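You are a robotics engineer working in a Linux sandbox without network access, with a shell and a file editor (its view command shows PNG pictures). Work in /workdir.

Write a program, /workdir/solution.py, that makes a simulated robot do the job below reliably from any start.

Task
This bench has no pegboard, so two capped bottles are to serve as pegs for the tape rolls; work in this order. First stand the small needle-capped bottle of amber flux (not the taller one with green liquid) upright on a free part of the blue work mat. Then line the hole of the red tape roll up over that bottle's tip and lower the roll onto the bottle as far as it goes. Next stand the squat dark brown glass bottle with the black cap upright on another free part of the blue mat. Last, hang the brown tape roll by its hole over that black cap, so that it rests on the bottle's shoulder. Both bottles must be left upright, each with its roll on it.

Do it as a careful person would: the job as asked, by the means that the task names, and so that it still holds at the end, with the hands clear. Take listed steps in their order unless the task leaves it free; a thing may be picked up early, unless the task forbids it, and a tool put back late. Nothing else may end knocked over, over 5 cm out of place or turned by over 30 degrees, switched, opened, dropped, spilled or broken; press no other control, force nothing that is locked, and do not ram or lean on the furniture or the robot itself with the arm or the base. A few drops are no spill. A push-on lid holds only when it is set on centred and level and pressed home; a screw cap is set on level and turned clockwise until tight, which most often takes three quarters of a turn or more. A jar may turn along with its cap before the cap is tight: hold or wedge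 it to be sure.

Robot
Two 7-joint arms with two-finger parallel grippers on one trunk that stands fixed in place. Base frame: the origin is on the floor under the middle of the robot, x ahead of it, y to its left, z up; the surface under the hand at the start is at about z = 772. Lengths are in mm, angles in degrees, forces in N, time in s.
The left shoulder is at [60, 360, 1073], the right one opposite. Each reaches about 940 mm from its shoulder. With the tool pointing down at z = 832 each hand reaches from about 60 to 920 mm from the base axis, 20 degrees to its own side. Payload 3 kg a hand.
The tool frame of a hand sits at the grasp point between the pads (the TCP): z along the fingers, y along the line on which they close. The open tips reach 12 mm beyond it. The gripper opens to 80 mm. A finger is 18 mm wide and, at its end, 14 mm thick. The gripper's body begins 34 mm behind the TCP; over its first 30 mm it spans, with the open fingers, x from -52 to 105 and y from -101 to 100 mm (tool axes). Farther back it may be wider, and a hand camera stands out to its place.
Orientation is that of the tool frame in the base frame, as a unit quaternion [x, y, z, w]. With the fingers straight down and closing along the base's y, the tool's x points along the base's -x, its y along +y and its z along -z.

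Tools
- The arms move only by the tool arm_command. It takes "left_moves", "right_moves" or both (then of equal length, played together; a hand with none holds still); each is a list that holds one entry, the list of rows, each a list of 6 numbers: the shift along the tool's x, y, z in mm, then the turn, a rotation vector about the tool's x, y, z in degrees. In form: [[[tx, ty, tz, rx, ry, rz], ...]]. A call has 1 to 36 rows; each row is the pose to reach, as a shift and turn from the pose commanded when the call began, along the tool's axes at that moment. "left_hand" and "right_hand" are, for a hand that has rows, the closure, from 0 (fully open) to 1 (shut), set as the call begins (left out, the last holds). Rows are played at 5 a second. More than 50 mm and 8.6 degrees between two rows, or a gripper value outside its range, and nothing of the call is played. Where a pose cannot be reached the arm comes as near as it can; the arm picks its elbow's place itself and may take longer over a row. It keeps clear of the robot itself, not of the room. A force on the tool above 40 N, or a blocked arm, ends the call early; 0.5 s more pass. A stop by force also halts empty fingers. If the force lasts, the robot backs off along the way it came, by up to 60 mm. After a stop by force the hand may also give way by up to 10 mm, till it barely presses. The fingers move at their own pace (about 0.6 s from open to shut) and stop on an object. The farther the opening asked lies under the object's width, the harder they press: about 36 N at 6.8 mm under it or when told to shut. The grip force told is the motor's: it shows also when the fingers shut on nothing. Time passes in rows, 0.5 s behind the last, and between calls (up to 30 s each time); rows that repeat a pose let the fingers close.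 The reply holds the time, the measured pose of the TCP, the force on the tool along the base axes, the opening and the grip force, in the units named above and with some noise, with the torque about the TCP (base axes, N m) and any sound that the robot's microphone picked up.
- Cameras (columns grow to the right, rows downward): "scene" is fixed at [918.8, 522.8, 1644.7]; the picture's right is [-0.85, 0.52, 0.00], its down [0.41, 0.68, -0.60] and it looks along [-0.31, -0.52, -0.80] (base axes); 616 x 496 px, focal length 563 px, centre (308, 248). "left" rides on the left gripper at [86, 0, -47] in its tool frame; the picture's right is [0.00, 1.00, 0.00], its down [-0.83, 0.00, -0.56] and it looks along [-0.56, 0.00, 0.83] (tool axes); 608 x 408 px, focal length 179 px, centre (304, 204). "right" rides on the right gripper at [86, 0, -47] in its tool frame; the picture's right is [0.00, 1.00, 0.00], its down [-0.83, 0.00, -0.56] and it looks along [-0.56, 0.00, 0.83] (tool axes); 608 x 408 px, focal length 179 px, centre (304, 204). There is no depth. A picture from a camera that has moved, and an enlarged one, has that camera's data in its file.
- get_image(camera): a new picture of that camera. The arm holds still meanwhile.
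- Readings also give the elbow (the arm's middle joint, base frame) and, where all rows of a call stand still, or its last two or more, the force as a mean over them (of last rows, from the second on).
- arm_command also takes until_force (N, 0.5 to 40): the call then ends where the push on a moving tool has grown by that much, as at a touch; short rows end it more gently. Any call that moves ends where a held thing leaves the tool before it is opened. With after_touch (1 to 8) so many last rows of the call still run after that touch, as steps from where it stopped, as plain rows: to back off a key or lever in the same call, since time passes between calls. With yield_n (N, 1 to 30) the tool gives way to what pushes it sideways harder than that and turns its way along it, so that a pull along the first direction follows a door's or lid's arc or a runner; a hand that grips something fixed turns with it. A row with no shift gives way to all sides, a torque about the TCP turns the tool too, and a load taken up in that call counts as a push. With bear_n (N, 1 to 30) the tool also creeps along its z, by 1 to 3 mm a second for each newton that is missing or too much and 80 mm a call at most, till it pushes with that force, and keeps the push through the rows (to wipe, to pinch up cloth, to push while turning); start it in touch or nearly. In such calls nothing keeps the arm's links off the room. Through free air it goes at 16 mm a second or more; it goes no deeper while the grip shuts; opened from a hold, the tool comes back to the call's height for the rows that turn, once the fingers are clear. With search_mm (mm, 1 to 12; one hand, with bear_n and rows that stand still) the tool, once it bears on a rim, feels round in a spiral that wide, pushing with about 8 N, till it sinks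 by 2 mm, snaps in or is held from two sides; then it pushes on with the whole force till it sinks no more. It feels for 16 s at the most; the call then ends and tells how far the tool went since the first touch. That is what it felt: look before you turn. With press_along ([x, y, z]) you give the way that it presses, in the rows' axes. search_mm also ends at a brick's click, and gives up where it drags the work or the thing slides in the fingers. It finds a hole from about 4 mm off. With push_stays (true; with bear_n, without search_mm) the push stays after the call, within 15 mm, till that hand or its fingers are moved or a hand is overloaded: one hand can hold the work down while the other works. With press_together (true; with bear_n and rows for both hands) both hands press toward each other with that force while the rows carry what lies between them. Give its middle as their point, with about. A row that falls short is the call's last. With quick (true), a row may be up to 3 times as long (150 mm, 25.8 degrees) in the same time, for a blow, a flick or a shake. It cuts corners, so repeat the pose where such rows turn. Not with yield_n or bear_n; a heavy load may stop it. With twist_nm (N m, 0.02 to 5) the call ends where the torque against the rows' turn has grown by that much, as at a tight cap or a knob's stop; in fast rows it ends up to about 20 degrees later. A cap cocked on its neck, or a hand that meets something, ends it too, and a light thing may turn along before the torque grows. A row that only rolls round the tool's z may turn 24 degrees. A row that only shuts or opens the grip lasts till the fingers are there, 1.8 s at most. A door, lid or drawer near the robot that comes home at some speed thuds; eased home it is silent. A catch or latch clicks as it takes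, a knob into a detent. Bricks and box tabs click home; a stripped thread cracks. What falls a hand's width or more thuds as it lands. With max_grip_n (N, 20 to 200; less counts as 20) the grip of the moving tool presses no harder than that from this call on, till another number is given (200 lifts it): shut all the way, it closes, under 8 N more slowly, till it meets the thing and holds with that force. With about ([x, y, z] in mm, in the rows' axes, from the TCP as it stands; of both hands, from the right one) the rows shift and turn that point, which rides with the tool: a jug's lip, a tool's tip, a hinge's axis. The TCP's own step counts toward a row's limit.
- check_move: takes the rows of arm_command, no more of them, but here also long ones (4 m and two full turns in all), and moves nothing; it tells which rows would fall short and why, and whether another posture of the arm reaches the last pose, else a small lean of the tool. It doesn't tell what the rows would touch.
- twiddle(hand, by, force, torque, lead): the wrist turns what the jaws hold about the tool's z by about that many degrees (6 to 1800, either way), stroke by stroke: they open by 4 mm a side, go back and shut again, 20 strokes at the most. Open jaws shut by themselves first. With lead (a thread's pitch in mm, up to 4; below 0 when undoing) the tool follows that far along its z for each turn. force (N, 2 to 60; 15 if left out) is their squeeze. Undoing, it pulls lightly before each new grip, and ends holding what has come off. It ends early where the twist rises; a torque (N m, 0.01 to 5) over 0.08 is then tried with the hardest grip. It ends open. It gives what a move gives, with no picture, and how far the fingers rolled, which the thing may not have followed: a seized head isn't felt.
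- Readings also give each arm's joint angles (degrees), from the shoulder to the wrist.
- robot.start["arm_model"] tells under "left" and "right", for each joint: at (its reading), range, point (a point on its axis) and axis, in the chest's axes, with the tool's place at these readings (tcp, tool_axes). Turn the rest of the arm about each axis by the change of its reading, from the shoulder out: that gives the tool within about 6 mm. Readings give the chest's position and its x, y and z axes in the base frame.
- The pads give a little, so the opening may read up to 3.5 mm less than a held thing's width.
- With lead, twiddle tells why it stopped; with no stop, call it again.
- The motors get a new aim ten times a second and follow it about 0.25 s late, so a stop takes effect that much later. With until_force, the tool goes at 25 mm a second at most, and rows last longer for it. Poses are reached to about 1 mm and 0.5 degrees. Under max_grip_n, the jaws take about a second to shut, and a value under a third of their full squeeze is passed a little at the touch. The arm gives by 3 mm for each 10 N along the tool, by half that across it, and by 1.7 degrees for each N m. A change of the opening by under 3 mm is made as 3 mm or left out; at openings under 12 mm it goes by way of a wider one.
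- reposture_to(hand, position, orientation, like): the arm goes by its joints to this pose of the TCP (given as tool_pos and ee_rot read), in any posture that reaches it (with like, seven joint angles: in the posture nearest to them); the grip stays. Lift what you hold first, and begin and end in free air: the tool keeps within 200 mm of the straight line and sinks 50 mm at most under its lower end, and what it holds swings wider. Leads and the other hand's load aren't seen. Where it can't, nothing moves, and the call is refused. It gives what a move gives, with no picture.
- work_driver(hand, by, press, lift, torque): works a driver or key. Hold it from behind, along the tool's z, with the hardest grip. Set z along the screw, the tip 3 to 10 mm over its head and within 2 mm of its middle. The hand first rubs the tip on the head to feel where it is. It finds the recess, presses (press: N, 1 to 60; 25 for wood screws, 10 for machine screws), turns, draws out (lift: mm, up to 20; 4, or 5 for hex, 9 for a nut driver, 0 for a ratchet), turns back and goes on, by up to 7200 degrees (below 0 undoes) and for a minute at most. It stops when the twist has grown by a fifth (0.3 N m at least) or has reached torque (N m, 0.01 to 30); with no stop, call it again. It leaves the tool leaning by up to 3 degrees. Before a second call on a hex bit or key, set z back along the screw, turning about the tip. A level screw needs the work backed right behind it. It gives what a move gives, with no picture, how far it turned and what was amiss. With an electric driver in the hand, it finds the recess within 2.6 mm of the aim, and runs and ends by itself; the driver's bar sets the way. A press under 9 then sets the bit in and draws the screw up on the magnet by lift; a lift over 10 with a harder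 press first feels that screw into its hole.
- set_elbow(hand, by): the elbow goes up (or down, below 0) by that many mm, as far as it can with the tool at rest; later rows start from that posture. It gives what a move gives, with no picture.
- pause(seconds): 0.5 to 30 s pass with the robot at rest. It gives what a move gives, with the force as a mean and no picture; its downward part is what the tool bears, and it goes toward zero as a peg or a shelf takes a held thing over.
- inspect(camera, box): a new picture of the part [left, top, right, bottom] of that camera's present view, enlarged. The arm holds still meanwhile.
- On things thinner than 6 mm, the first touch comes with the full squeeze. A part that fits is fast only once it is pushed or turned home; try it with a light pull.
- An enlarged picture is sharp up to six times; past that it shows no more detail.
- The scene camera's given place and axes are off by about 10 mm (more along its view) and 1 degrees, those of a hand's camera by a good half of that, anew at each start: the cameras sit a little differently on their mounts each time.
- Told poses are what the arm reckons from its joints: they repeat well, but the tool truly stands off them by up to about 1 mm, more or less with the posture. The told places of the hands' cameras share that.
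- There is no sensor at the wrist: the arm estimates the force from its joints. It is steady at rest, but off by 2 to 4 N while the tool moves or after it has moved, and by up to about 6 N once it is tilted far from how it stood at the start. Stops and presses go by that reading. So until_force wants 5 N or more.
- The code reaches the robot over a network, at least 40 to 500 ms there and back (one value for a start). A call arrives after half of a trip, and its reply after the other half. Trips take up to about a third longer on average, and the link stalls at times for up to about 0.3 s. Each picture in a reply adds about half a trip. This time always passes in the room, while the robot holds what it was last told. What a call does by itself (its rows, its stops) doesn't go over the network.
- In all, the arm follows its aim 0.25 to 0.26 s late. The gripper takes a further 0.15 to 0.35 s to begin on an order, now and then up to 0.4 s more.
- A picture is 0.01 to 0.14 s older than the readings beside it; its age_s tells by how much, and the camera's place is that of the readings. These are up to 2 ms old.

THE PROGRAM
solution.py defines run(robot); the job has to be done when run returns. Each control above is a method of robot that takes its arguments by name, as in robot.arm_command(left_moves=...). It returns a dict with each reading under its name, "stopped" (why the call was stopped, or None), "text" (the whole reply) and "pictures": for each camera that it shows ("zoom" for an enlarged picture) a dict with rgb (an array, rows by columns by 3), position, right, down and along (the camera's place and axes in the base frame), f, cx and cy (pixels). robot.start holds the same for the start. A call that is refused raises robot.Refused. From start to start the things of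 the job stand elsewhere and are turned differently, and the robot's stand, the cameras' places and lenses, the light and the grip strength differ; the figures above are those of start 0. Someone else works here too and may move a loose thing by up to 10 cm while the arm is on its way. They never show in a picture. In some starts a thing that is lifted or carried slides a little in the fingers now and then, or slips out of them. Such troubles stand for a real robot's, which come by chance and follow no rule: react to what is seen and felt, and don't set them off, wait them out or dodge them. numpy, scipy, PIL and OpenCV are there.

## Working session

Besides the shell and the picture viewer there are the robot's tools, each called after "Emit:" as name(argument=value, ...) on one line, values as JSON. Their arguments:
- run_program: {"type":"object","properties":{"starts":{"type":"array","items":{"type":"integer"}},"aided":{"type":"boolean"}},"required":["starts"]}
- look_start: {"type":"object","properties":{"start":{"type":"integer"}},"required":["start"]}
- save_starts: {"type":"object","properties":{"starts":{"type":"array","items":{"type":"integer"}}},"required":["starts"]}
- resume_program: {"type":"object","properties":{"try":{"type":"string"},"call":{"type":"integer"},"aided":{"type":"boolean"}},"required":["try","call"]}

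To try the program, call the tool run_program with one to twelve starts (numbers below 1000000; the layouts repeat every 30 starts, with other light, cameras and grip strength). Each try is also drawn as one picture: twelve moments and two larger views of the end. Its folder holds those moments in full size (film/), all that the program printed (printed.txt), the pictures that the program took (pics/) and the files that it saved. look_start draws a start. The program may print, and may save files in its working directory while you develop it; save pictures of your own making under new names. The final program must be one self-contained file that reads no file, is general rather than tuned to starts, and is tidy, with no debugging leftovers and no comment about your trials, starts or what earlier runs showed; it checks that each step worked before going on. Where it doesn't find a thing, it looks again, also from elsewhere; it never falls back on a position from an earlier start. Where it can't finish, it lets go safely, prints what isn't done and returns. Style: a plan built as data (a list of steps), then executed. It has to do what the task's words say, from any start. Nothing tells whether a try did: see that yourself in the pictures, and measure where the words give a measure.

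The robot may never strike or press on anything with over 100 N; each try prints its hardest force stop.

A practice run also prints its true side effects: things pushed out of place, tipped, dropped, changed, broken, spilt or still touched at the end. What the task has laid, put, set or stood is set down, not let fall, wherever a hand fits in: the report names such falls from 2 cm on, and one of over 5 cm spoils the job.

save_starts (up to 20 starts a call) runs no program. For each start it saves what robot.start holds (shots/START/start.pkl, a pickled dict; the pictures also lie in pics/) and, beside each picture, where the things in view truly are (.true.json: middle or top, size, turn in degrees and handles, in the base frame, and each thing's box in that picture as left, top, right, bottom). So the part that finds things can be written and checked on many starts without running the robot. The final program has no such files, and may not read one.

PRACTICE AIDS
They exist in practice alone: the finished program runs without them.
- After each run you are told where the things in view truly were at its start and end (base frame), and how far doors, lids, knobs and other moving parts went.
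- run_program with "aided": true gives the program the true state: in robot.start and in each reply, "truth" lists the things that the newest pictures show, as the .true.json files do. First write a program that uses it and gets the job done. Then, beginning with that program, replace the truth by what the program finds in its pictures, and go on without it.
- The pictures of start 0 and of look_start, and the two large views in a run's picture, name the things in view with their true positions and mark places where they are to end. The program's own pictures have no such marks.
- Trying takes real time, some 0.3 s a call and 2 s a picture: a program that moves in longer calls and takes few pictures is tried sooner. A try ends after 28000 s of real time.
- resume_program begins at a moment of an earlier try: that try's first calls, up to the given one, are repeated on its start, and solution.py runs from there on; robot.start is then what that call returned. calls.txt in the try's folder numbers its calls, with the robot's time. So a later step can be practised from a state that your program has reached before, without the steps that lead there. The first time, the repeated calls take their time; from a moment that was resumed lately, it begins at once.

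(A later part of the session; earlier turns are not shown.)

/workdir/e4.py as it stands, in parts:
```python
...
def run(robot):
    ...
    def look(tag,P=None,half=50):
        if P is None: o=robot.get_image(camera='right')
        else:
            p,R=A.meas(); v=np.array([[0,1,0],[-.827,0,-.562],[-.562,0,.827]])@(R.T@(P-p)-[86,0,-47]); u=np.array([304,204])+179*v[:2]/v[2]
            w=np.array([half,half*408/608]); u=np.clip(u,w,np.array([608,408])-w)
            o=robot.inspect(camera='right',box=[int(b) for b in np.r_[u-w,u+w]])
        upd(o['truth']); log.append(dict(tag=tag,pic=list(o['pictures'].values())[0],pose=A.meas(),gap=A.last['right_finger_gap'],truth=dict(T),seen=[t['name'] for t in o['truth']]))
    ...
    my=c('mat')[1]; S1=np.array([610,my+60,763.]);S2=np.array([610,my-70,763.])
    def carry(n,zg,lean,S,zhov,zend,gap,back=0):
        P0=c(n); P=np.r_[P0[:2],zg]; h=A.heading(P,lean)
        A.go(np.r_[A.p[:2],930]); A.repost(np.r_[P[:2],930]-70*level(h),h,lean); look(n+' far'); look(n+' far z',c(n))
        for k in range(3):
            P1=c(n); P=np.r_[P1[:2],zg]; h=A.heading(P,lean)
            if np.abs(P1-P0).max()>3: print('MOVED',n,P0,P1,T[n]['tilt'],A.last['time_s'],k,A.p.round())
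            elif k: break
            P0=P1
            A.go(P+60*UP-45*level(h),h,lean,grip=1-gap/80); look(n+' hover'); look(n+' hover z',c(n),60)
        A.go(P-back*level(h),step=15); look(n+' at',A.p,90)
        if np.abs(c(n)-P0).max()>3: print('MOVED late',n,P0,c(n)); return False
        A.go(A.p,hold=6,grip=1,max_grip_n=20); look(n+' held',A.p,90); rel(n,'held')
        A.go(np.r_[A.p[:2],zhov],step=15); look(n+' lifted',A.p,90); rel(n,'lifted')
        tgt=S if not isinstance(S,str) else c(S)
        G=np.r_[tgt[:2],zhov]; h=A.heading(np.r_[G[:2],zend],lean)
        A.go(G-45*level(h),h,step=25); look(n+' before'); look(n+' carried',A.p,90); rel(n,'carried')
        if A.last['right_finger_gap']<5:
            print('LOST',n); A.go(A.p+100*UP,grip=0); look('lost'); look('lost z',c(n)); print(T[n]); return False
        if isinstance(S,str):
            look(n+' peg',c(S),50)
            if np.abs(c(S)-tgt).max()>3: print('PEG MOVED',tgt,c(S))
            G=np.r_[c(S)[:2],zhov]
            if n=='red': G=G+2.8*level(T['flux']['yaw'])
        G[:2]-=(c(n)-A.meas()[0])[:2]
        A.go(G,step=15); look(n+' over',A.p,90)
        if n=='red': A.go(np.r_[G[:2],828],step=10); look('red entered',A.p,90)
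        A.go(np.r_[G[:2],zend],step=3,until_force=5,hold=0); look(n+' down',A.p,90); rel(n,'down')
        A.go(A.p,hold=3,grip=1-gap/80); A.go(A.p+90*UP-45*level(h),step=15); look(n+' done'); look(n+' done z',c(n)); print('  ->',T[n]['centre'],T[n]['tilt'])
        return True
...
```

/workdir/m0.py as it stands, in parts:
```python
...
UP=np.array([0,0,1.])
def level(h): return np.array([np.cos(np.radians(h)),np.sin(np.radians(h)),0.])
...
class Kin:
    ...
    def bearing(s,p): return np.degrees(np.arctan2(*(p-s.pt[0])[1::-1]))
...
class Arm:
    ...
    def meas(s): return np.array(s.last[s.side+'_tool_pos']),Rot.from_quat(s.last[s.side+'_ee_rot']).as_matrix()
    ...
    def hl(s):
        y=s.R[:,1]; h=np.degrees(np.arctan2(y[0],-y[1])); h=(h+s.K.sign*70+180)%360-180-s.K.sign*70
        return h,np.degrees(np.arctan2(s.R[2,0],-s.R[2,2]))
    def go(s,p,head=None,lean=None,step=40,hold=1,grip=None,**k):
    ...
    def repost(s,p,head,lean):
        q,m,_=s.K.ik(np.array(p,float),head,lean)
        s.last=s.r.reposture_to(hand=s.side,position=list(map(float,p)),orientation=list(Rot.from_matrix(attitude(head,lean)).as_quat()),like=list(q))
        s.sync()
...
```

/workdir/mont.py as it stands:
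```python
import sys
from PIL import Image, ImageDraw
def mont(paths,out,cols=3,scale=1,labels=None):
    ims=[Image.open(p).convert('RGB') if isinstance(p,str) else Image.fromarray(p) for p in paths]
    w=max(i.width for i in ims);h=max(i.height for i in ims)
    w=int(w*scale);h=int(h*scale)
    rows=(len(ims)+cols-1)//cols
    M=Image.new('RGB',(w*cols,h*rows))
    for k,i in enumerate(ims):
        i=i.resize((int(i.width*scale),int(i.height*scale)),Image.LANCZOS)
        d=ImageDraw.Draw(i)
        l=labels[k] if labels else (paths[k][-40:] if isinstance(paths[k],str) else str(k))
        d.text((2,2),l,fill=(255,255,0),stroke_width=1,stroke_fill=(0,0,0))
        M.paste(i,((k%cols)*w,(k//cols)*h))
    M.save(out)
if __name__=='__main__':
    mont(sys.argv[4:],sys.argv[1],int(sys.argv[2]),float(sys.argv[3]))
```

```bash
cd /workdir
cat > cal.py <<'E'
import numpy as np, pickle, cv2, sys, time
from scipy.spatial.transform import Rotation as Rot
from scipy.optimize import least_squares
def axes(p): return np.array([p['right'],p['down'],p['along']])
def feats(p):
    g=cv2.cvtColor(p['rgb'],cv2.COLOR_RGB2GRAY); m=np.full(g.shape,255,np.uint8); m[390:]=0
    cv2.fillPoly(m,[np.array([[60,408],[190,255],[250,255],[250,335],[190,408]]),np.array([[548,408],[418,255],[358,255],[358,335],[418,408]])],0)
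    k,d=cv2.SIFT_create(contrastThreshold=0.02,enable_precise_upscale=True).detectAndCompute(g,m)
    u=np.array([q.pt for q in k])+0.5
    return np.c_[(u-[p['cx'],p['cy']])/p['f'],np.ones(len(u))],d
def calib(pics,dist=False,verbose=False):
    F=[feats(p) for p in pics]; M=[]
    for i in range(len(pics)):
        for j in range(i):
            for a,b in cv2.BFMatcher().knnMatch(F[i][1],F[j][1],k=2):
                if a.distance<0.75*b.distance: M.append((i,j,F[i][0][a.queryIdx],F[j][0][a.trainIdx]))
    I=np.array([m[0] for m in M]);J=np.array([m[1] for m in M]);U=np.array([m[2] for m in M]);V=np.array([m[3] for m in M])
    A=np.array([Rot.from_matrix(axes(p).T).as_matrix() for p in pics]);C=np.array([p['position'] for p in pics])
    def res(x):
        B=A@Rot.from_rotvec(x[3:6],degrees=True).as_matrix(); c=C+A@x[:3]
        def und(u):
            if not dist: return u
            w=u.copy(); w[:,:2]=(w[:,:2]+x[8:10]/179)*(1+x[6]*0.01+0.01*x[7]*(u[:,:2]**2).sum(1))[:,None]; return w
        u=np.einsum('nij,nj->ni',B[I],und(U));v=np.einsum('nij,nj->ni',B[J],und(V));b=c[I]-c[J]
        nu=np.cross(b,v);nv=np.cross(b,u)
        gu=np.einsum('nij,ni->nj',B[I],nu)[:,:2];gv=np.einsum('nij,ni->nj',B[J],nv)[:,:2]
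        return 179*(u*nu).sum(1)/np.sqrt((gu**2).sum(1)+(gv**2).sum(1))
    x=np.zeros(10 if dist else 6)
    for s in (3,1,0.4): x=least_squares(res,x,loss='cauchy',f_scale=s).x
    r=res(x); return x,len(r),(abs(r)<1).sum(),np.median(abs(r))
if __name__=='__main__':
    np.set_printoptions(precision=2,suppress=True,linewidth=200)
    for s in range(1,9):
        L=pickle.load(open(f'runs/007_start{s}/log.pkl','rb'))
        sv=[l['pic'] for l in L if l['tag']=='survey']; t=time.time()
        print(s,*calib(sv),round(time.time()-t,1))
        print('  dist',*calib(sv,True))
        print('  all ',*calib([l['pic'] for l in L if l['tag'] in('survey','flux far','flux hover','red far','flux done','primer far')]))
E
python3 cal.py; python3 - <<'E'
import pickle
from mont import mont
L=pickle.load(open('/workdir/runs/007_start3/log.pkl','rb'))
print([l['tag'] for l in L])
mont([l['pic']['rgb'] for l in L[:6]],'/workdir/v/a.png',3,1)
E
```

```text
1 [ -0.39  -3.32 -10.65   0.79   0.27  -0.06] 1502 1079 0.30668982573122133 0.4
  dist [ -0.98  -3.01 -11.73   0.75   0.24  -0.04  -0.32  -0.06   0.44  -0.29] 1502 1079 0.31519356029127366
  all  [ -0.35  -2.99 -10.59   0.8    0.27  -0.  ] 4300 2601 0.48197421390698014
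2 [-0.23 -4.19  3.61 -0.3  -0.04  0.76] 1037 672 0.46613311778937166 0.3
  dist [-2.47 -3.25  0.22 -0.42 -0.11  0.81 -1.13 -0.17  1.51 -0.95] 1037 675 0.4765768445516721
  all  [-0.06 -4.32  4.   -0.32 -0.06  0.76] 3013 1571 0.8195473339193323
3 [-3.87  3.36 -3.62 -0.17  0.54 -0.64] 718 491 0.3959734763409267 0.2
  dist [ -0.55  26.47 -54.31  -1.37  -0.21  -1.07 -13.85  -1.59  -0.14 -17.55] 718 430 0.6719461510423619
  all  [-3.36  3.58 -3.18 -0.21  0.53 -0.45] 2146 1171 0.7126513870718723
4 [-2.75 -3.23 -3.24  0.18 -0.26 -0.39] 1409 999 0.375451803049813 0.4
  dist [-2.44 -3.33 -2.51  0.23 -0.15 -0.37 -0.44  0.22 -0.73  0.34] 1409 1005 0.3244872117101941
  all  [-1.78 -2.51 -2.37  0.16 -0.24  0.11] 3849 2265 0.6257667057118246
5 [ -3.37  -4.5  -13.47   0.46   0.18   0.14] 778 551 0.31258067820286817 0.2
  dist [ -3.66  -4.33 -17.11   0.33   0.09   0.05  -1.28  -0.29   0.23  -0.61] 778 555 0.32043748619671064
  all  [ -2.95  -4.95 -14.18   0.45   0.13   0.09] 2229 1390 0.47005392818194464
6 [ 0.37 -4.74 -7.17 -0.34 -0.38  0.01] 1027 707 0.3590403025322033 0.3
  dist [ 0.72 -4.76 -8.35 -0.38 -0.39 -0.07 -0.53 -0.12 -0.36 -0.19] 1027 706 0.3523469385382431
  all  [ 0.08 -5.08 -5.7  -0.33 -0.35 -0.08] 2965 1630 0.7529065012822448
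7 [-5.12 -0.43 -8.08  0.05  0.28  0.24] 1501 1038 0.3368076470955832 0.4
  dist [ -5.12   0.79 -10.45  -0.     0.24   0.23  -0.75  -0.09   0.09  -0.88] 1501 1038 0.33893765140308774
  all  [-5.17 -0.64 -7.87  0.03  0.28  0.26] 4243 2548 0.4831244185627607
8 [-2.59  0.14  4.26 -0.01  0.08 -0.26] 1069 721 0.3632397358728031 0.3
  dist [  1670294.22  -1144125.32 -10641157.87        -7.25        -8.01        15.43      -100.          -0.          79.99       408.24] 1069 1069 0.0003710203216948544
  all  [-2.24  1.24  3.94  0.05  0.1  -0.04] 3087 1662 0.749863237941807
['survey', 'survey', 'survey', 'survey', 'survey', 'flux far', 'flux far z', 'flux hover', 'flux hover z', 'flux at', 'flux held', 'flux lifted', 'flux before', 'flux carried', 'flux over', 'flux down', 'flux done', 'flux done z', 'red far', 'red far z', 'red hover', 'red hover z', 'red at', 'red held', 'red lifted', 'red before', 'red carried', 'red peg', 'red over', 'red entered', 'red down', 'red done', 'red done z', 'primer far', 'primer far z', 'primer hover', 'primer hover z', 'primer at', 'primer held', 'primer lifted', 'primer before', 'primer carried', 'primer over', 'primer down', 'primer done', 'primer done z', 'brown far', 'brown far z', 'brown hover', 'brown hover z', 'brown at', 'brown held', 'brown lifted', 'brown before', 'brown carried', 'brown peg', 'brown over', 'brown down', 'brown done', 'brown done z']
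```

View /workdir/v/a.png

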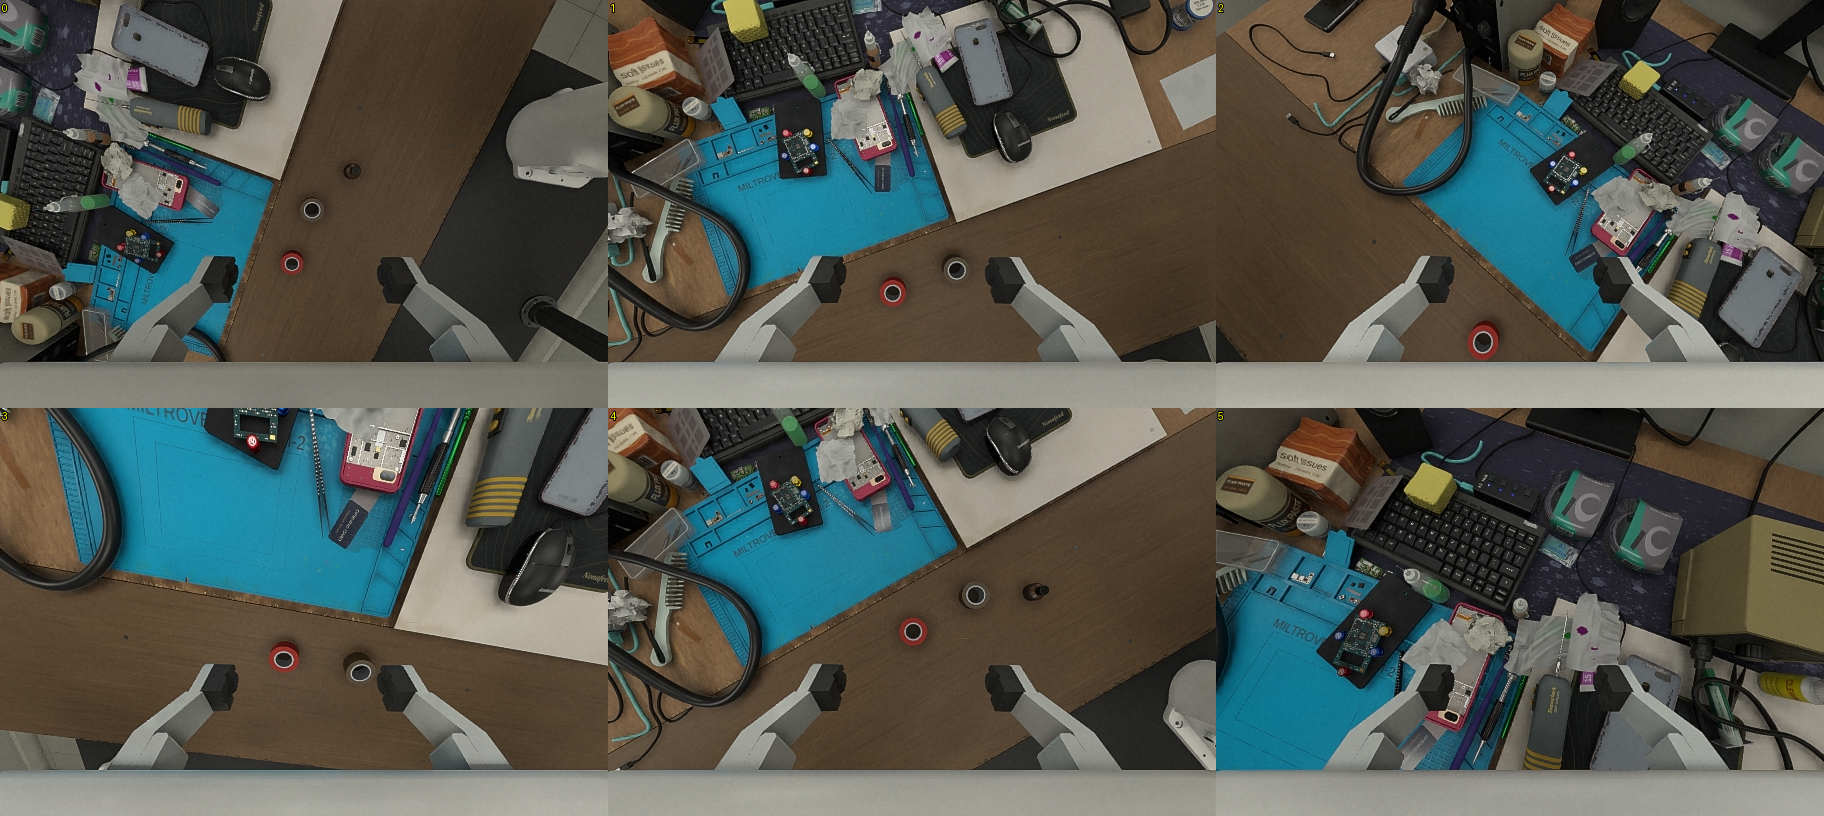

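```bash
cd /workdir; cat > t2.py <<'E'
from cal import *
from mont import mont
np.set_printoptions(precision=2,suppress=True,linewidth=200)
ims=[]
for s in range(1,9):
    L=pickle.load(open(f'runs/007_start{s}/log.pkl','rb'))
    l=L[0]; p,R=l['pose']; pic=l['pic']
    print(s,R.T@(pic['position']-p),(axes(pic)@R)[2])
    l=[l for l in L if l['tag']=='flux done'][0]; ims.append(l['pic']['rgb'][230:,100:508])
mont(ims,'v/a.png',4,1.1)
E
python3 t2.py
```

```text
1 [ 85.78   0.32 -47.49] [-0.56  0.    0.83]
2 [ 86.16   0.57 -47.07] [-0.56 -0.    0.83]
3 [ 85.16   0.07 -47.71] [-0.56 -0.    0.83]
4 [ 86.06  -0.48 -47.41] [-0.56 -0.    0.83]
5 [ 85.47  -0.46 -47.01] [-0.56 -0.    0.83]
6 [ 86.1    0.26 -47.44] [-0.56  0.    0.83]
7 [ 85.62  -0.21 -47.15] [-0.56  0.    0.83]
8 [ 86.77   0.02 -46.88] [-0.56  0.    0.83]
```

View /workdir/v/a.png

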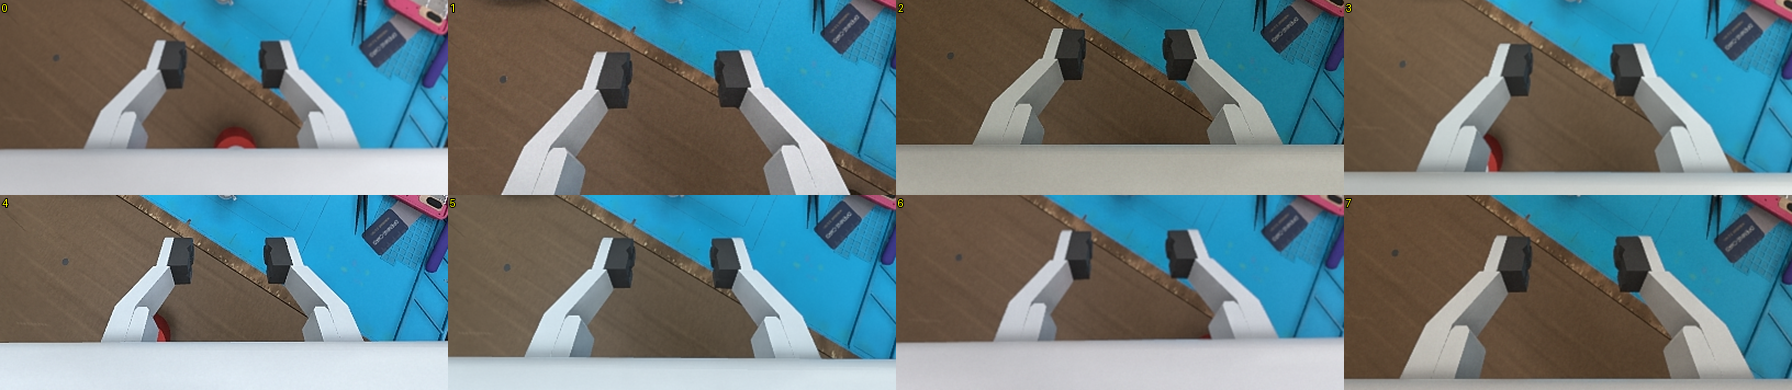

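```bash
cd /workdir; cat > e5.py <<'E'
def run(robot):
    np.set_printoptions(precision=1,suppress=True,linewidth=200)
    A=Arm(robot,'right'); L=Arm(robot,'left'); L.go([400,520,1150])
    def st(tag):
        out=[A.meas()[0]-A.p]
        for k in range(2):
            pic=robot.inspect(camera='right',box=[300,200,310,207])['pictures']['zoom']
            out.append(pic['position']-A.R@[86,0,-47]-A.p)
        for k in range(3):
            A.last=robot.pause(seconds=0.5); out.append(A.meas()[0]-A.p)
        print(tag,*out,round(np.degrees(Rot.from_matrix(A.meas()[1]@A.R.T).magnitude()),2))
    A.go([600,200,900],-20,35); st('big')
    A.go([610,210,860],step=15); st('mid')
    A.go([610,210,830],step=10); st('down')
    for k in range(3):
        A.go(A.p+[0.5,-0.5,0],step=10); st('tiny')
    A.go(A.p+[0,0,-20],step=2,until_force=5,hold=0); st('slow')
    A.go(A.p+[0,0,-10],step=1,until_force=5,hold=0); st('slow')
    A.go(A.p+[0,0,30],step=10,hold=3); st('up hold3')
    A.go(A.p,step=10,hold=3); st('still')
E
cat m0.py e5.py > solution.py
```

```text
(no output)
```

Emit:
run_program(starts=[3])

```text
start 3: the program ran to its end; ended at 57 s after 62 calls; force stops 0; side effects: none; picture: runs/008_start3/film.png
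truly, at the start (base frame, mm): flux bottle middle [882.0, -40.0, 786.0], turned -115.0 degrees; silicone work mat middle [700.0, 150.0, 763.0], turned -90.0 degrees; double sided tape roll middle [456.0, 74.0, 769.0], turned 98.0 degrees; primer bottle middle [410.0, -150.0, 775.0], turned -90.0 degrees; heat tape roll middle [458.0, -51.0, 772.0], turned 45.0 degrees; left mouse button middle [682.0, -239.0, 797.0], slid to -0.0 (shut 0.0, open 1.0); computer mouse middle [655.0, -227.0, 792.0], turned 4.0 degrees; right mouse button middle [680.0, -213.0, 797.0], slid to -0.0 (shut 0.0, open 1.0); bottle cap middle [410.0, -150.0, 790.0], turned -90.0 degrees; mouse pad middle [748.0, -254.0, 774.0], turned -89.0 degrees; magnet pin middle [722.0, 147.0, 776.0], turned -86.0 degrees; hot air hose middle [652.0, 410.0, 787.0]; magnet pin middle [761.0, 175.0, 776.0], turned -86.0 degrees; tweezer leg middle [713.0, 74.0, 767.0], turned to -0.0 degrees (shut 0.0, open 5.0); phone mainboard middle [761.0, 148.0, 776.0], turned -86.0 degrees; magnet pin middle [759.0, 121.0, 776.0], turned -86.0 degrees
truly, at the end (base frame, mm): flux bottle middle [882.0, -40.0, 786.0], turned -115.0 degrees; silicone work mat middle [700.0, 150.0, 763.0], turned -90.0 degrees; double sided tape roll middle [456.0, 74.0, 769.0], turned 98.0 degrees; primer bottle middle [410.0, -150.0, 775.0], turned -90.0 degrees; heat tape roll middle [458.0, -51.0, 772.0], turned 45.0 degrees; magnet pin middle [722.0, 147.0, 776.0], turned -86.0 degrees; magnet pin middle [761.0, 175.0, 776.0], turned -86.0 degrees; phone mainboard middle [761.0, 148.0, 776.0], turned -86.0 degrees; magnet pin middle [759.0, 121.0, 776.0], turned -86.0 degrees; tweezer leg middle [713.0, 74.0, 767.0],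 turned to -0.0 degrees (shut 0.0, open 5.0); tweezers middle [709.0, 68.0, 767.0], turned -159.0 degrees; board holder plate middle [786.0, 143.0, 769.0], turned -105.0 degrees; magnet pin middle [799.0, 159.0, 776.0], turned -86.0 degrees; magnet pin middle [788.0, 123.0, 776.0], turned -86.0 degrees; camera module middle [807.0, 216.0, 764.0], turned -50.0 degrees; hot air hose middle [652.0, 410.0, 787.0]
truly, parts that move: left mouse button slides from 0 (shut) to 1 (open) mm: -0 at the start, -0 to -0 on the way, -0 at the end; right mouse button slides from 0 (shut) to 1 (open) mm: -0 at the start, -0 to -0 on the way, -0 at the end; tweezer leg turns from 0 (shut) to 5 (open) degrees: -0 at the start, -0 to -0 on the way, -0 at the end
big [-0.8  0.1 -0.5] [-1.5  0.6 -0.2] [-1.4  0.6 -0.2] [-0.8 -0.1 -0.3] [-0.8 -0.1 -0.3] [-0.8 -0.1 -0.3] 0.13
mid [-0.7 -0.1 -0.1] [-1.4  0.8  0.3] [-1.4  0.8  0.4] [-0.6 -0.1  0.1] [-0.6 -0.2  0.1] [-0.6 -0.2  0.1] 0.13
down [-0.3 -0.4 -0.2] [-0.9  0.4  0.2] [-0.8  0.3  0.3] [-0.2 -0.5 -0.1] [-0.2 -0.5 -0.1] [-0.2 -0.5 -0.1] 0.13
tiny [-0.7  0.  -0.1] [-1.3  0.8  0.3] [-1.3  0.8  0.3] [-0.7  0.  -0.1] [-0.7  0.  -0.1] [-0.7  0.  -0.1] 0.13
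tiny [-0.6 -0.3  0.1] [-1.4  0.8  0.5] [-1.4  0.9  0.5] [-0.6 -0.3  0. ] [-0.6 -0.3  0. ] [-0.6 -0.3  0. ] 0.13
tiny [ 0.3 -0.4  0.1] [-0.5  0.6  0.4] [-0.5  0.6  0.4] [ 0.3 -0.3  0.2] [ 0.3 -0.3  0.2] [ 0.3 -0.3  0.2] 0.13
slow [-0.5  0.  -0.7] [-1.2  0.8 -0.2] [-1.2  0.8 -0.2] [-0.4 -0.1 -0.5] [-0.4 -0.1 -0.6] [-0.4 -0.1 -0.5] 0.13
slow [-0.3  0.6 -0.7] [-0.8  1.1 -0.3] [-0.9  1.1 -0.3] [-0.2  0.6 -0.6] [-0.2  0.6 -0.6] [-0.2  0.6 -0.6] 0.13
up hold3 [-0.4  0.3  0. ] [-1.1  1.   0.1] [-1.1  1.   0.1] [-0.4  0.2 -0.1] [-0.4  0.3 -0.1] [-0.4  0.3 -0.1] 0.13
still [-0.4  0.2 -0.1] [-1.1  1.   0.1] [-1.1  1.   0.1] [-0.4  0.3 -0.1] [-0.4  0.2 -0.1] [-0.4  0.3 -0.1] 0.13
```

```bash
cd /workdir; cat > t2.py <<'E'
from cal import *
np.set_printoptions(precision=2,suppress=True,linewidth=200)
N=np.array([[0,1,0],[-.827,0,-.562],[-.562,0,.827]])
for s in (3,8):
    L=pickle.load(open(f'runs/007_start{s}/log.pkl','rb'))
    for l in L[:44:3]:
        p,R=l['pose']; pic=l['pic']
        print(s,l['tag'][:12].ljust(12),R.T@(pic['position']-p)-[86,0,-47],pic['position']-p-R@[86,0,-47],Rot.from_matrix(axes(pic).T@N@R.T).as_rotvec(degrees=True))
for s in range(1,9):
    L=pickle.load(open(f'runs/007_start{s}/log.pkl','rb'))
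    sv=[]
    for l in L[:5]:
        p,R=l['pose']; q=dict(l['pic']); q['position']=p+R@[86,0,-47]; q['right'],q['down'],q['along']=N@R.T; sv.append(q)
    print(s,*calib(sv))
E
python3 t2.py
```

```text
3 survey       [-0.84  0.07 -0.71] [-0.43  0.98  0.29] [ 0.01 -0.03  0.04]
3 survey       [-0.1  -0.67 -0.03] [-0.22  0.64  0.01] [-0.    0.01  0.02]
3 flux far z   [-0.2  -0.85 -0.4 ] [-0.7   0.64  0.15] [-0.01  0.01 -0.08]
3 flux at      [-0.24 -0.82 -0.38] [-0.7   0.61  0.1 ] [ 0.03 -0.05  0.02]
3 flux before  [-0.12 -0.17 -0.49] [-0.46 -0.08  0.26] [ 0.02 -0.08 -0.1 ]
3 flux down    [ 0.07 -0.41 -0.15] [-0.26  0.32  0.16] [ 0.04 -0.07 -0.1 ]
3 red far      [-0.09 -0.77  0.24] [-0.36  0.68 -0.25] [-0.01  0.08  0.05]
3 red hover z  [-0.13 -0.44 -0.61] [-0.62  0.12  0.43] [0.03 0.01 0.04]
3 red lifted   [-0.24 -0.22 -0.11] [-0.34  0.05 -0.05] [-0.01 -0.04  0.04]
3 red peg      [ 0.04 -0.88 -0.37] [-0.61  0.65  0.32] [ 0.02  0.01 -0.03]
3 red down     [-0.09 -0.18 -0.15] [-0.23  0.07  0.07] [ 0.03 -0.02 -0.09]
3 primer far   [-0.66 -0.19 -0.53] [-0.83  0.18  0.2 ] [-0.01 -0.04  0.07]
3 primer hover [-0.39 -0.33 -0.63] [-0.63  0.32  0.4 ] [ 0.05 -0.04  0.01]
3 primer lifte [-0.53 -0.43 -0.58] [-0.73  0.42  0.3 ] [ 0.04 -0.01 -0.01]
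3 primer over  [ 0.19 -0.59 -0.62] [-0.31  0.5   0.65] [ 0.1  -0.02  0.04]
8 survey       [0.77 0.02 0.12] [ 0.23 -0.7   0.22] [ 0.11  0.09 -0.15]
8 survey       [-0.13  0.41 -0.45] [-0.17 -0.44  0.4 ] [-0.05  0.09  0.06]
8 flux far z   [ 0.04  0.85 -0.19] [ 0.25 -0.82  0.17] [ 0.05  0.14 -0.04]
8 flux at      [-0.09  0.16 -0.32] [-0.2  -0.26  0.16] [0.   0.08 0.02]
8 flux before  [-0.28  0.66 -0.19] [ 0.08 -0.74 -0.07] [-0.09  0.12 -0.08]
8 flux down    [-0.28  0.3  -0.19] [-0.12 -0.44 -0.07] [-0.11  0.13 -0.07]
8 red far      [-0.02  0.56 -0.02] [ 0.25 -0.5   0.  ] [-0.12  0.26 -0.04]
8 red hover z  [ 0.24  0.63 -0.05] [ 0.46 -0.47  0.17] [-0.05  0.13  0.01]
8 red lifted   [-0.38  0.52 -0.24] [-0.14 -0.67 -0.03] [-0.01  0.13  0.03]
8 red peg      [-0.22  0.42 -0.69] [-0.24 -0.67  0.44] [ 0.08  0.1  -0.02]
8 red down     [-0.02  0.51 -0.43] [ 0.06 -0.57  0.34] [ 0.09  0.04 -0.04]
8 primer far   [ 0.18  0.09 -0.02] [ 0.16 -0.07  0.09] [-0.09  0.12 -0.07]
8 primer hover [ 0.1   0.34 -0.33] [-0.01 -0.35  0.34] [-0.08  0.12 -0.06]
8 primer lifte [ 0.09  0.28 -0.27] [ 0.   -0.28  0.29] [-0.02  0.07 -0.02]
8 lost         [-0.16  0.69 -0.41] [ 0.03 -0.76  0.3 ] [ 0.07  0.06 -0.01]
1 [  0.26  -2.38 -13.01   0.9    0.22  -0.11] 1502 1042 0.48820008973122286
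2 [-0.1  -3.27  2.65 -0.27 -0.07  0.67] 1037 668 0.45842523377500155
3 [-3.33  4.38 -2.74 -0.22  0.55 -0.31] 718 501 0.4084751917733067
4 [-1.47 -2.96 -4.14  0.03 -0.3   0.1 ] 1409 996 0.3547072584073134
5 [ -4.13  -4.42 -13.62   0.49   0.16  -0.14] 778 550 0.35964813029536147
6 [-0.02 -3.87 -6.57 -0.45 -0.31  0.13] 1027 702 0.3854036824740173
7 [-5.25 -0.45 -8.98 -0.06  0.37  0.52] 1501 1038 0.35450529483542786
8 [-3.18  1.83  3.29 -0.03  0.08 -0.23] 1069 716 0.4271698804956906
```

```bash
cd /workdir
python3 - <<'E'
import pickle
from mont import mont
ims=[];lab=[]
for s,tags in ((3,['primer far z','primer hover z','primer carried','primer done z','brown hover z','brown peg','brown over','brown down']),(7,['flux far z','flux hover z','red peg','red over','red entered','red done z','primer at','brown done z'])):
    L=pickle.load(open(f'/workdir/runs/007_start{s}/log.pkl','rb'))
    for t in tags:
        l=[l for l in L if l['tag']==t][0]; ims.append(l['pic']['rgb']); lab.append(t)
mont(ims,'/workdir/v/a.png',4,0.8,lab)
E
```

```text
(no output)
```

View /workdir/v/a.png

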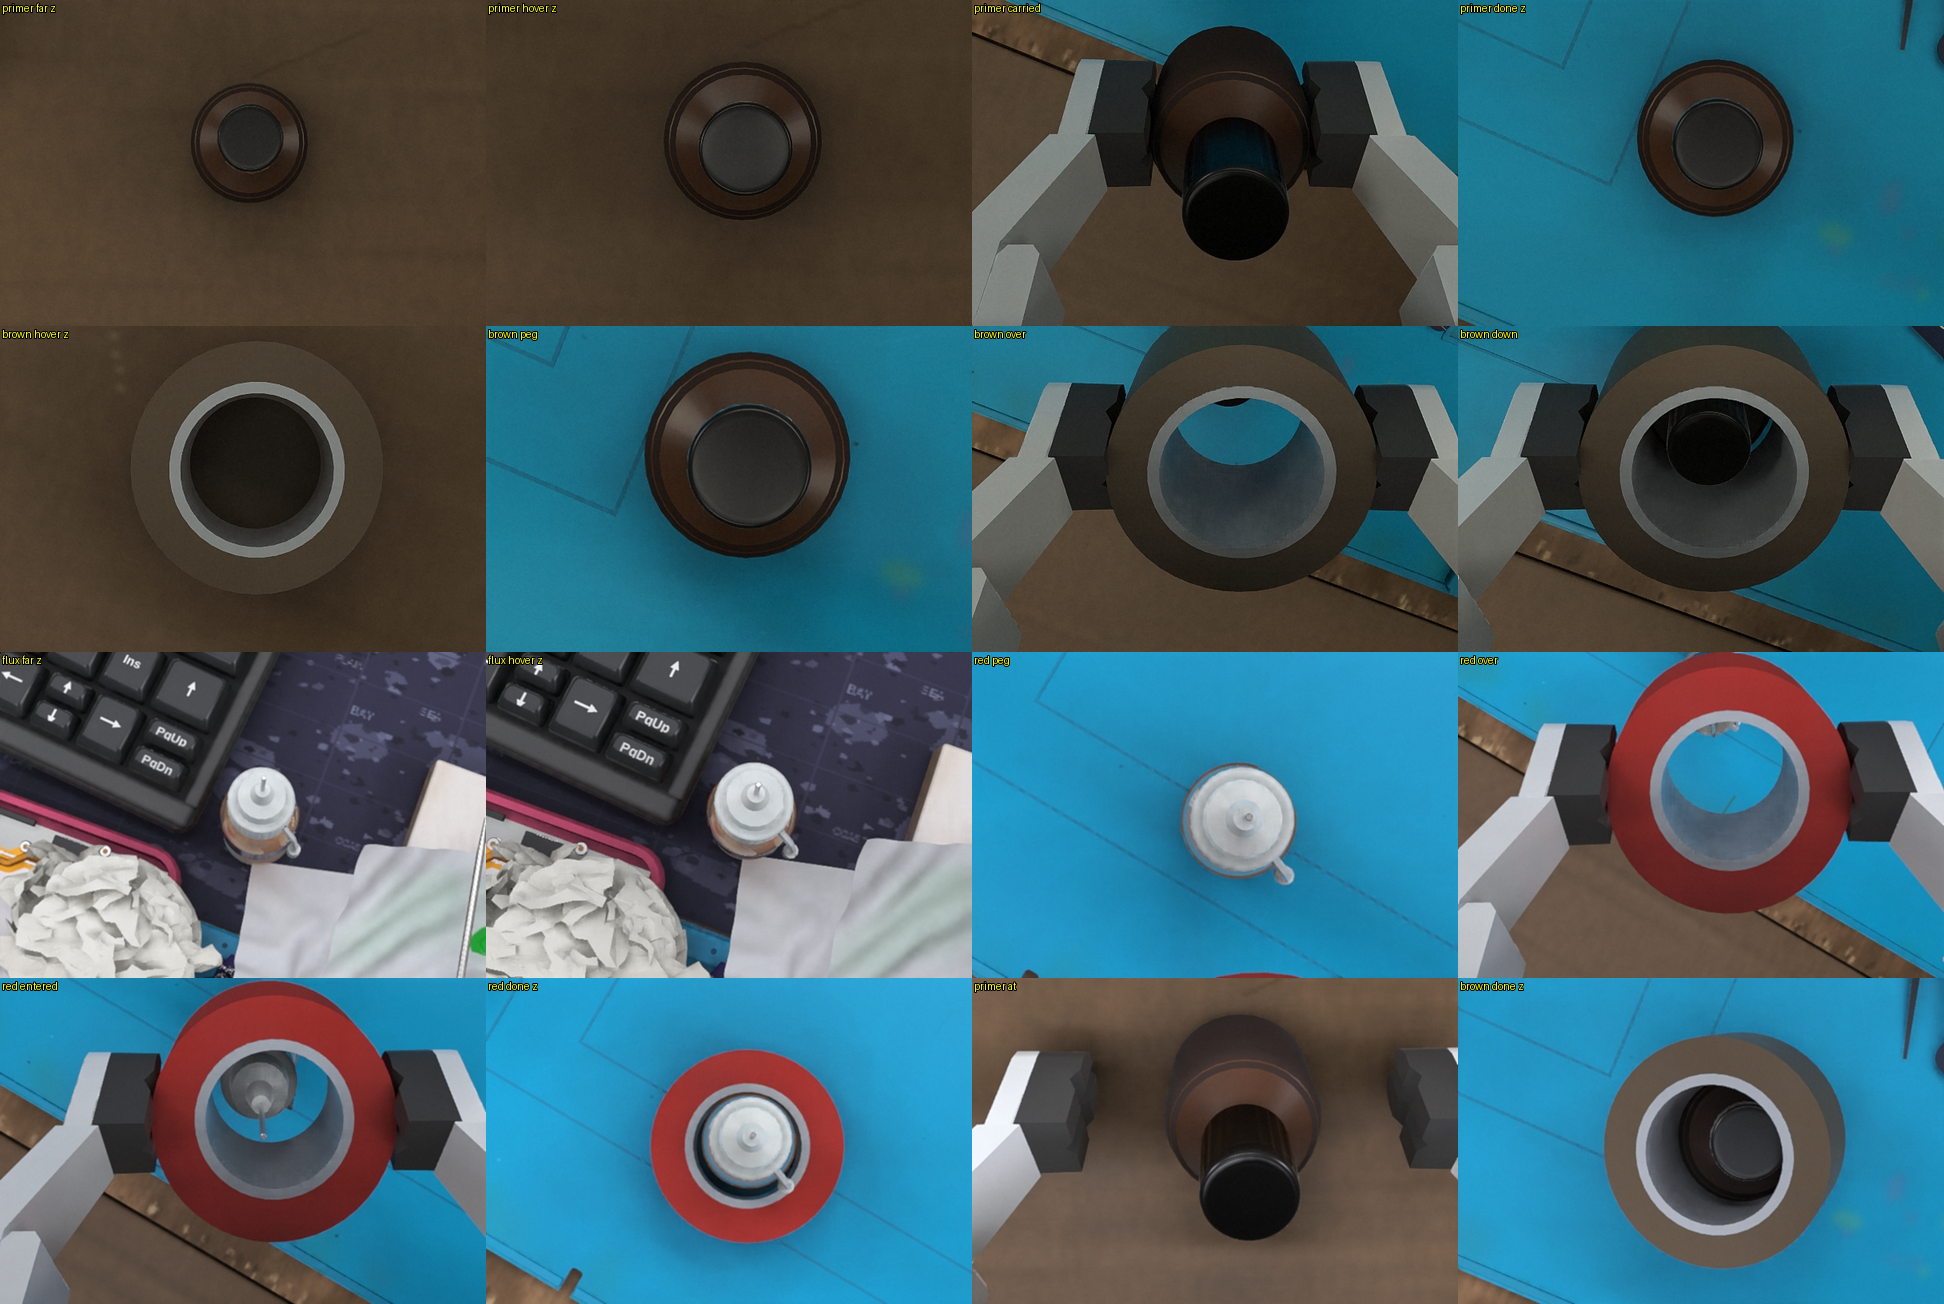

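```bash
cd /workdir; python3 - <<'E'
import pickle
S=set()
for s in range(1,9):
    L=pickle.load(open(f'/workdir/runs/007_start{s}/log.pkl','rb'))
    for k,t in L[-1]['truth'].items(): S.add((k,tuple(t['size'])))
print(sorted(S))
s=open('e4.py').read()
s=s.split("    def carry(")[0]+'''
    def views(n,S):
        for dh,d,z,l in ((-30,45,100,35),(-90,110,60,50),(-60,45,170,35)):
            h=A.K.bearing(S)+dh
            A.go(np.r_[A.p[:2],max(A.p[2],880)]); A.go(c(n)*[1,1,0]+(763+z)*UP-d*level(h),h,l); look(n+' view'); look(n+' view z',c(n),50)
        print(n,T[n])
    for n,zg,lean,gap,back,S,zl,l2 in (('flux',809,45,40,3,S1,785,-12),('primer',777,35,65,0,S2,790,-18)):
        P=np.r_[c(n)[:2],zg]; h=A.K.bearing(P)-(0 if n=='flux' else 100)
        A.go(np.r_[A.p[:2],930]); A.repost(np.r_[P[:2],930]-70*level(h),h,lean)
        A.go(P+60*UP-45*level(h),h,lean,grip=1-gap/80); A.go(P-back*level(h),step=15); A.go(A.p,hold=6,grip=1,max_grip_n=20)
        A.go(A.p+60*UP,step=15); h=A.K.bearing(S)-60; A.go(np.r_[S[:2],870],h,step=25)
        if n=='flux':
            A.go(np.r_[S[:2],805],step=5,until_force=5); A.go(A.p,hold=3,grip=0.5); p0,hl=A.p,A.hl(); A.go(A.p+80*UP); views(n,S)
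            A.go(np.r_[p0[:2],900],*hl); A.go(p0,step=15); A.go(A.p,hold=6,grip=1); A.go(A.p+40*UP)
        A.go(A.p,lean=l2); look(n+' tilted',A.p,90); A.go(np.r_[S[:2],zl],step=5,until_force=5); print(A.p)
        A.go(A.p,hold=3,grip=0); A.go(A.p+90*UP); look(n+' dropped'); views(n,S)
    A.go([520,0,1000],-40,35); look('after')
    pickle.dump(log,open('log.pkl','wb'))
'''
open('e6.py','w').write(s)
E
cat m0.py e6.py > solution.py
```

```text
[('brown', (48.0, 48.0, 24.0)), ('cap', (17.0, 17.0, 13.0)), ('flux', (22.0, 22.0, 49.0)), ('mat', (450.0, 300.0, 7.0)), ('ncap', (24.0, 17.0, 52.0)), ('primer', (31.0, 31.0, 30.0)), ('red', (48.0, 48.0, 18.0))]
```

Emit:
run_program(starts=[7], aided=true)

```text
start 7: the program ran to its end; ended at 140 s after 82 calls; force stops 0; side effects: flux bottle tipped; glue bottle tipped; picture: runs/009_start7/film.png
truly, at the start (base frame, mm): flux bottle middle [882.0, -40.0, 786.0], turned -115.0 degrees; silicone work mat middle [700.0, 150.0, 763.0], turned -90.0 degrees; double sided tape roll middle [500.0, 34.0, 769.0], turned 91.0 degrees; primer bottle middle [410.0, -150.0, 775.0], turned -90.0 degrees; heat tape roll middle [341.0, 10.0, 772.0], turned -100.0 degrees; computer mouse middle [655.0, -227.0, 792.0], turned 4.0 degrees; left mouse button middle [682.0, -239.0, 797.0], slid to -0.0 (shut 0.0, open 1.0); right mouse button middle [680.0, -213.0, 797.0], slid to -0.0 (shut 0.0, open 1.0); bottle cap middle [410.0, -150.0, 790.0], turned -90.0 degrees; mouse pad middle [748.0, -254.0, 774.0], turned -89.0 degrees; glue remover middle [754.0, -124.0, 788.0], turned 9.0 degrees; phone back cover middle [803.0, -227.0, 781.0], turned -94.0 degrees; precision screwdriver middle [740.0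, -59.0, 772.0], turned -4.0 degrees; iron cord middle [821.0, -397.0, 785.0]; toothbrush middle [746.0, -41.0, 772.0], turned -4.0 degrees; slim screwdriver middle [785.0, -79.0, 764.0], turned 0.0 degrees
truly, at the end (base frame, mm): flux bottle middle [602.0, 207.0, 773.0], turned -102.0 degrees; silicone work mat middle [700.0, 150.0, 763.0], turned -90.0 degrees; double sided tape roll middle [500.0, 34.0, 769.0], turned 91.0 degrees; primer bottle middle [620.0, 74.0, 777.0], turned -137.0 degrees; heat tape roll middle [341.0, 10.0, 772.0], turned -100.0 degrees; bottle cap middle [634.0, 68.0, 775.0], turned -137.0 degrees; opening card middle [680.0, 16.0, 764.0], turned -20.0 degrees; tweezer leg middle [713.0, 74.0, 767.0], turned to -0.0 degrees (shut 0.0, open 5.0); tweezers middle [709.0, 67.0, 767.0], turned -159.0 degrees; needle cap middle [627.0, 198.0, 775.0], turned -102.0 degrees; toothbrush middle [746.0, -41.0, 772.0], turned -4.0 degrees; precision screwdriver middle [740.0, -59.0, 772.0], turned -4.0 degrees; magnet pin middle [722.0, 147.0, 776.0], turned -86.0 degrees; right mouse button middle [680.0, -213.0, 797.0], slid to -0.0 (shut 0.0, open 1.0); computer mouse middle [655.0, -227.0, 792.0], turned 4.0 degrees; glue remover middle [754.0, -124.0, 788.0], turned 9.0 degrees
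truly, parts that move: left mouse button slides from 0 (shut) to 1 (open) mm: -0 at the start, -0 to -0 on the way, -0 at the end; right mouse button slides from 0 (shut) to 1 (open) mm: -0 at the start, -0 to -0 on the way, -0 at the end; tweezer leg turns from 0 (shut) to 5 (open) degrees: -0 at the start, -0 to -0 on the way, -0 at the end; remover rod turns from 0 (shut) to 360 (open) degrees: 0 at the start, 0 to 0 on the way, 0 at the end; pgdn key slides from 0 (shut) to 2 (open) mm: -0 at the start, -0 to -0 on the way, -0 at the end; pgup key slides from 0 (shut) to 2 (open) mm: -0 at the start, -0 to -0 on the way, -0 at the end; right key slides from 0 (shut) to 2 (open) mm: -0 at the start, -0 to -0 on the way, -0 at the end; rshift key slides from 0 (shut) to 2 (open) mm: -0 at the start, -0 to -0 on the way, -0 at the end
   STOP stopped in row 14 (right hand): the force on the tool changed by as much as was  [609.3 210.8 812.9] [-0.7  0.8  7.9] [86.6, 75.0, -52.2, 75.0, 9.3, 33.1, -102.7]
   STOP short [566.9 248.6 828.9] [ 34.1 -38.8   5.9] [72.9, 89.6, -54.2, 25.3, 7.2, 80.1, -80.0]
flux {'name': 'flux bottle', 'centre': [612.0, 211.0, 787.0], 'size': [22.0, 22.0, 49.0], 'yaw': -154.0, 'tilt': 0, 'foot_top_z': [763.0, 812.0]}
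   STOP short [609.8 207.8 814.8] [-0.2 -2.2 29.8] [43.0, 77.3, 3.7, 30.1, 3.9, 76.9, -122.8]
[609.8 207.8 814.8]
   STOP short [526.8 272.1 829.6] [  4.  -11.3   6.6] [70.5, 83.7, -24.4, 26.4, -22.9, 82.4, -72.9]
flux {'name': 'flux bottle', 'centre': [602.0, 207.0, 773.0], 'size': [22.0, 22.0, 49.0], 'yaw': -102.0, 'tilt': 91, 'foot_top_z': [758.0, 789.0]}
[610.  80. 790.]
primer {'name': 'primer bottle', 'centre': [620.0, 74.0, 777.0], 'size': [31.0, 31.0, 30.0], 'yaw': -137.0, 'tilt': 98, 'foot_top_z': [756.0, 798.0]}
```

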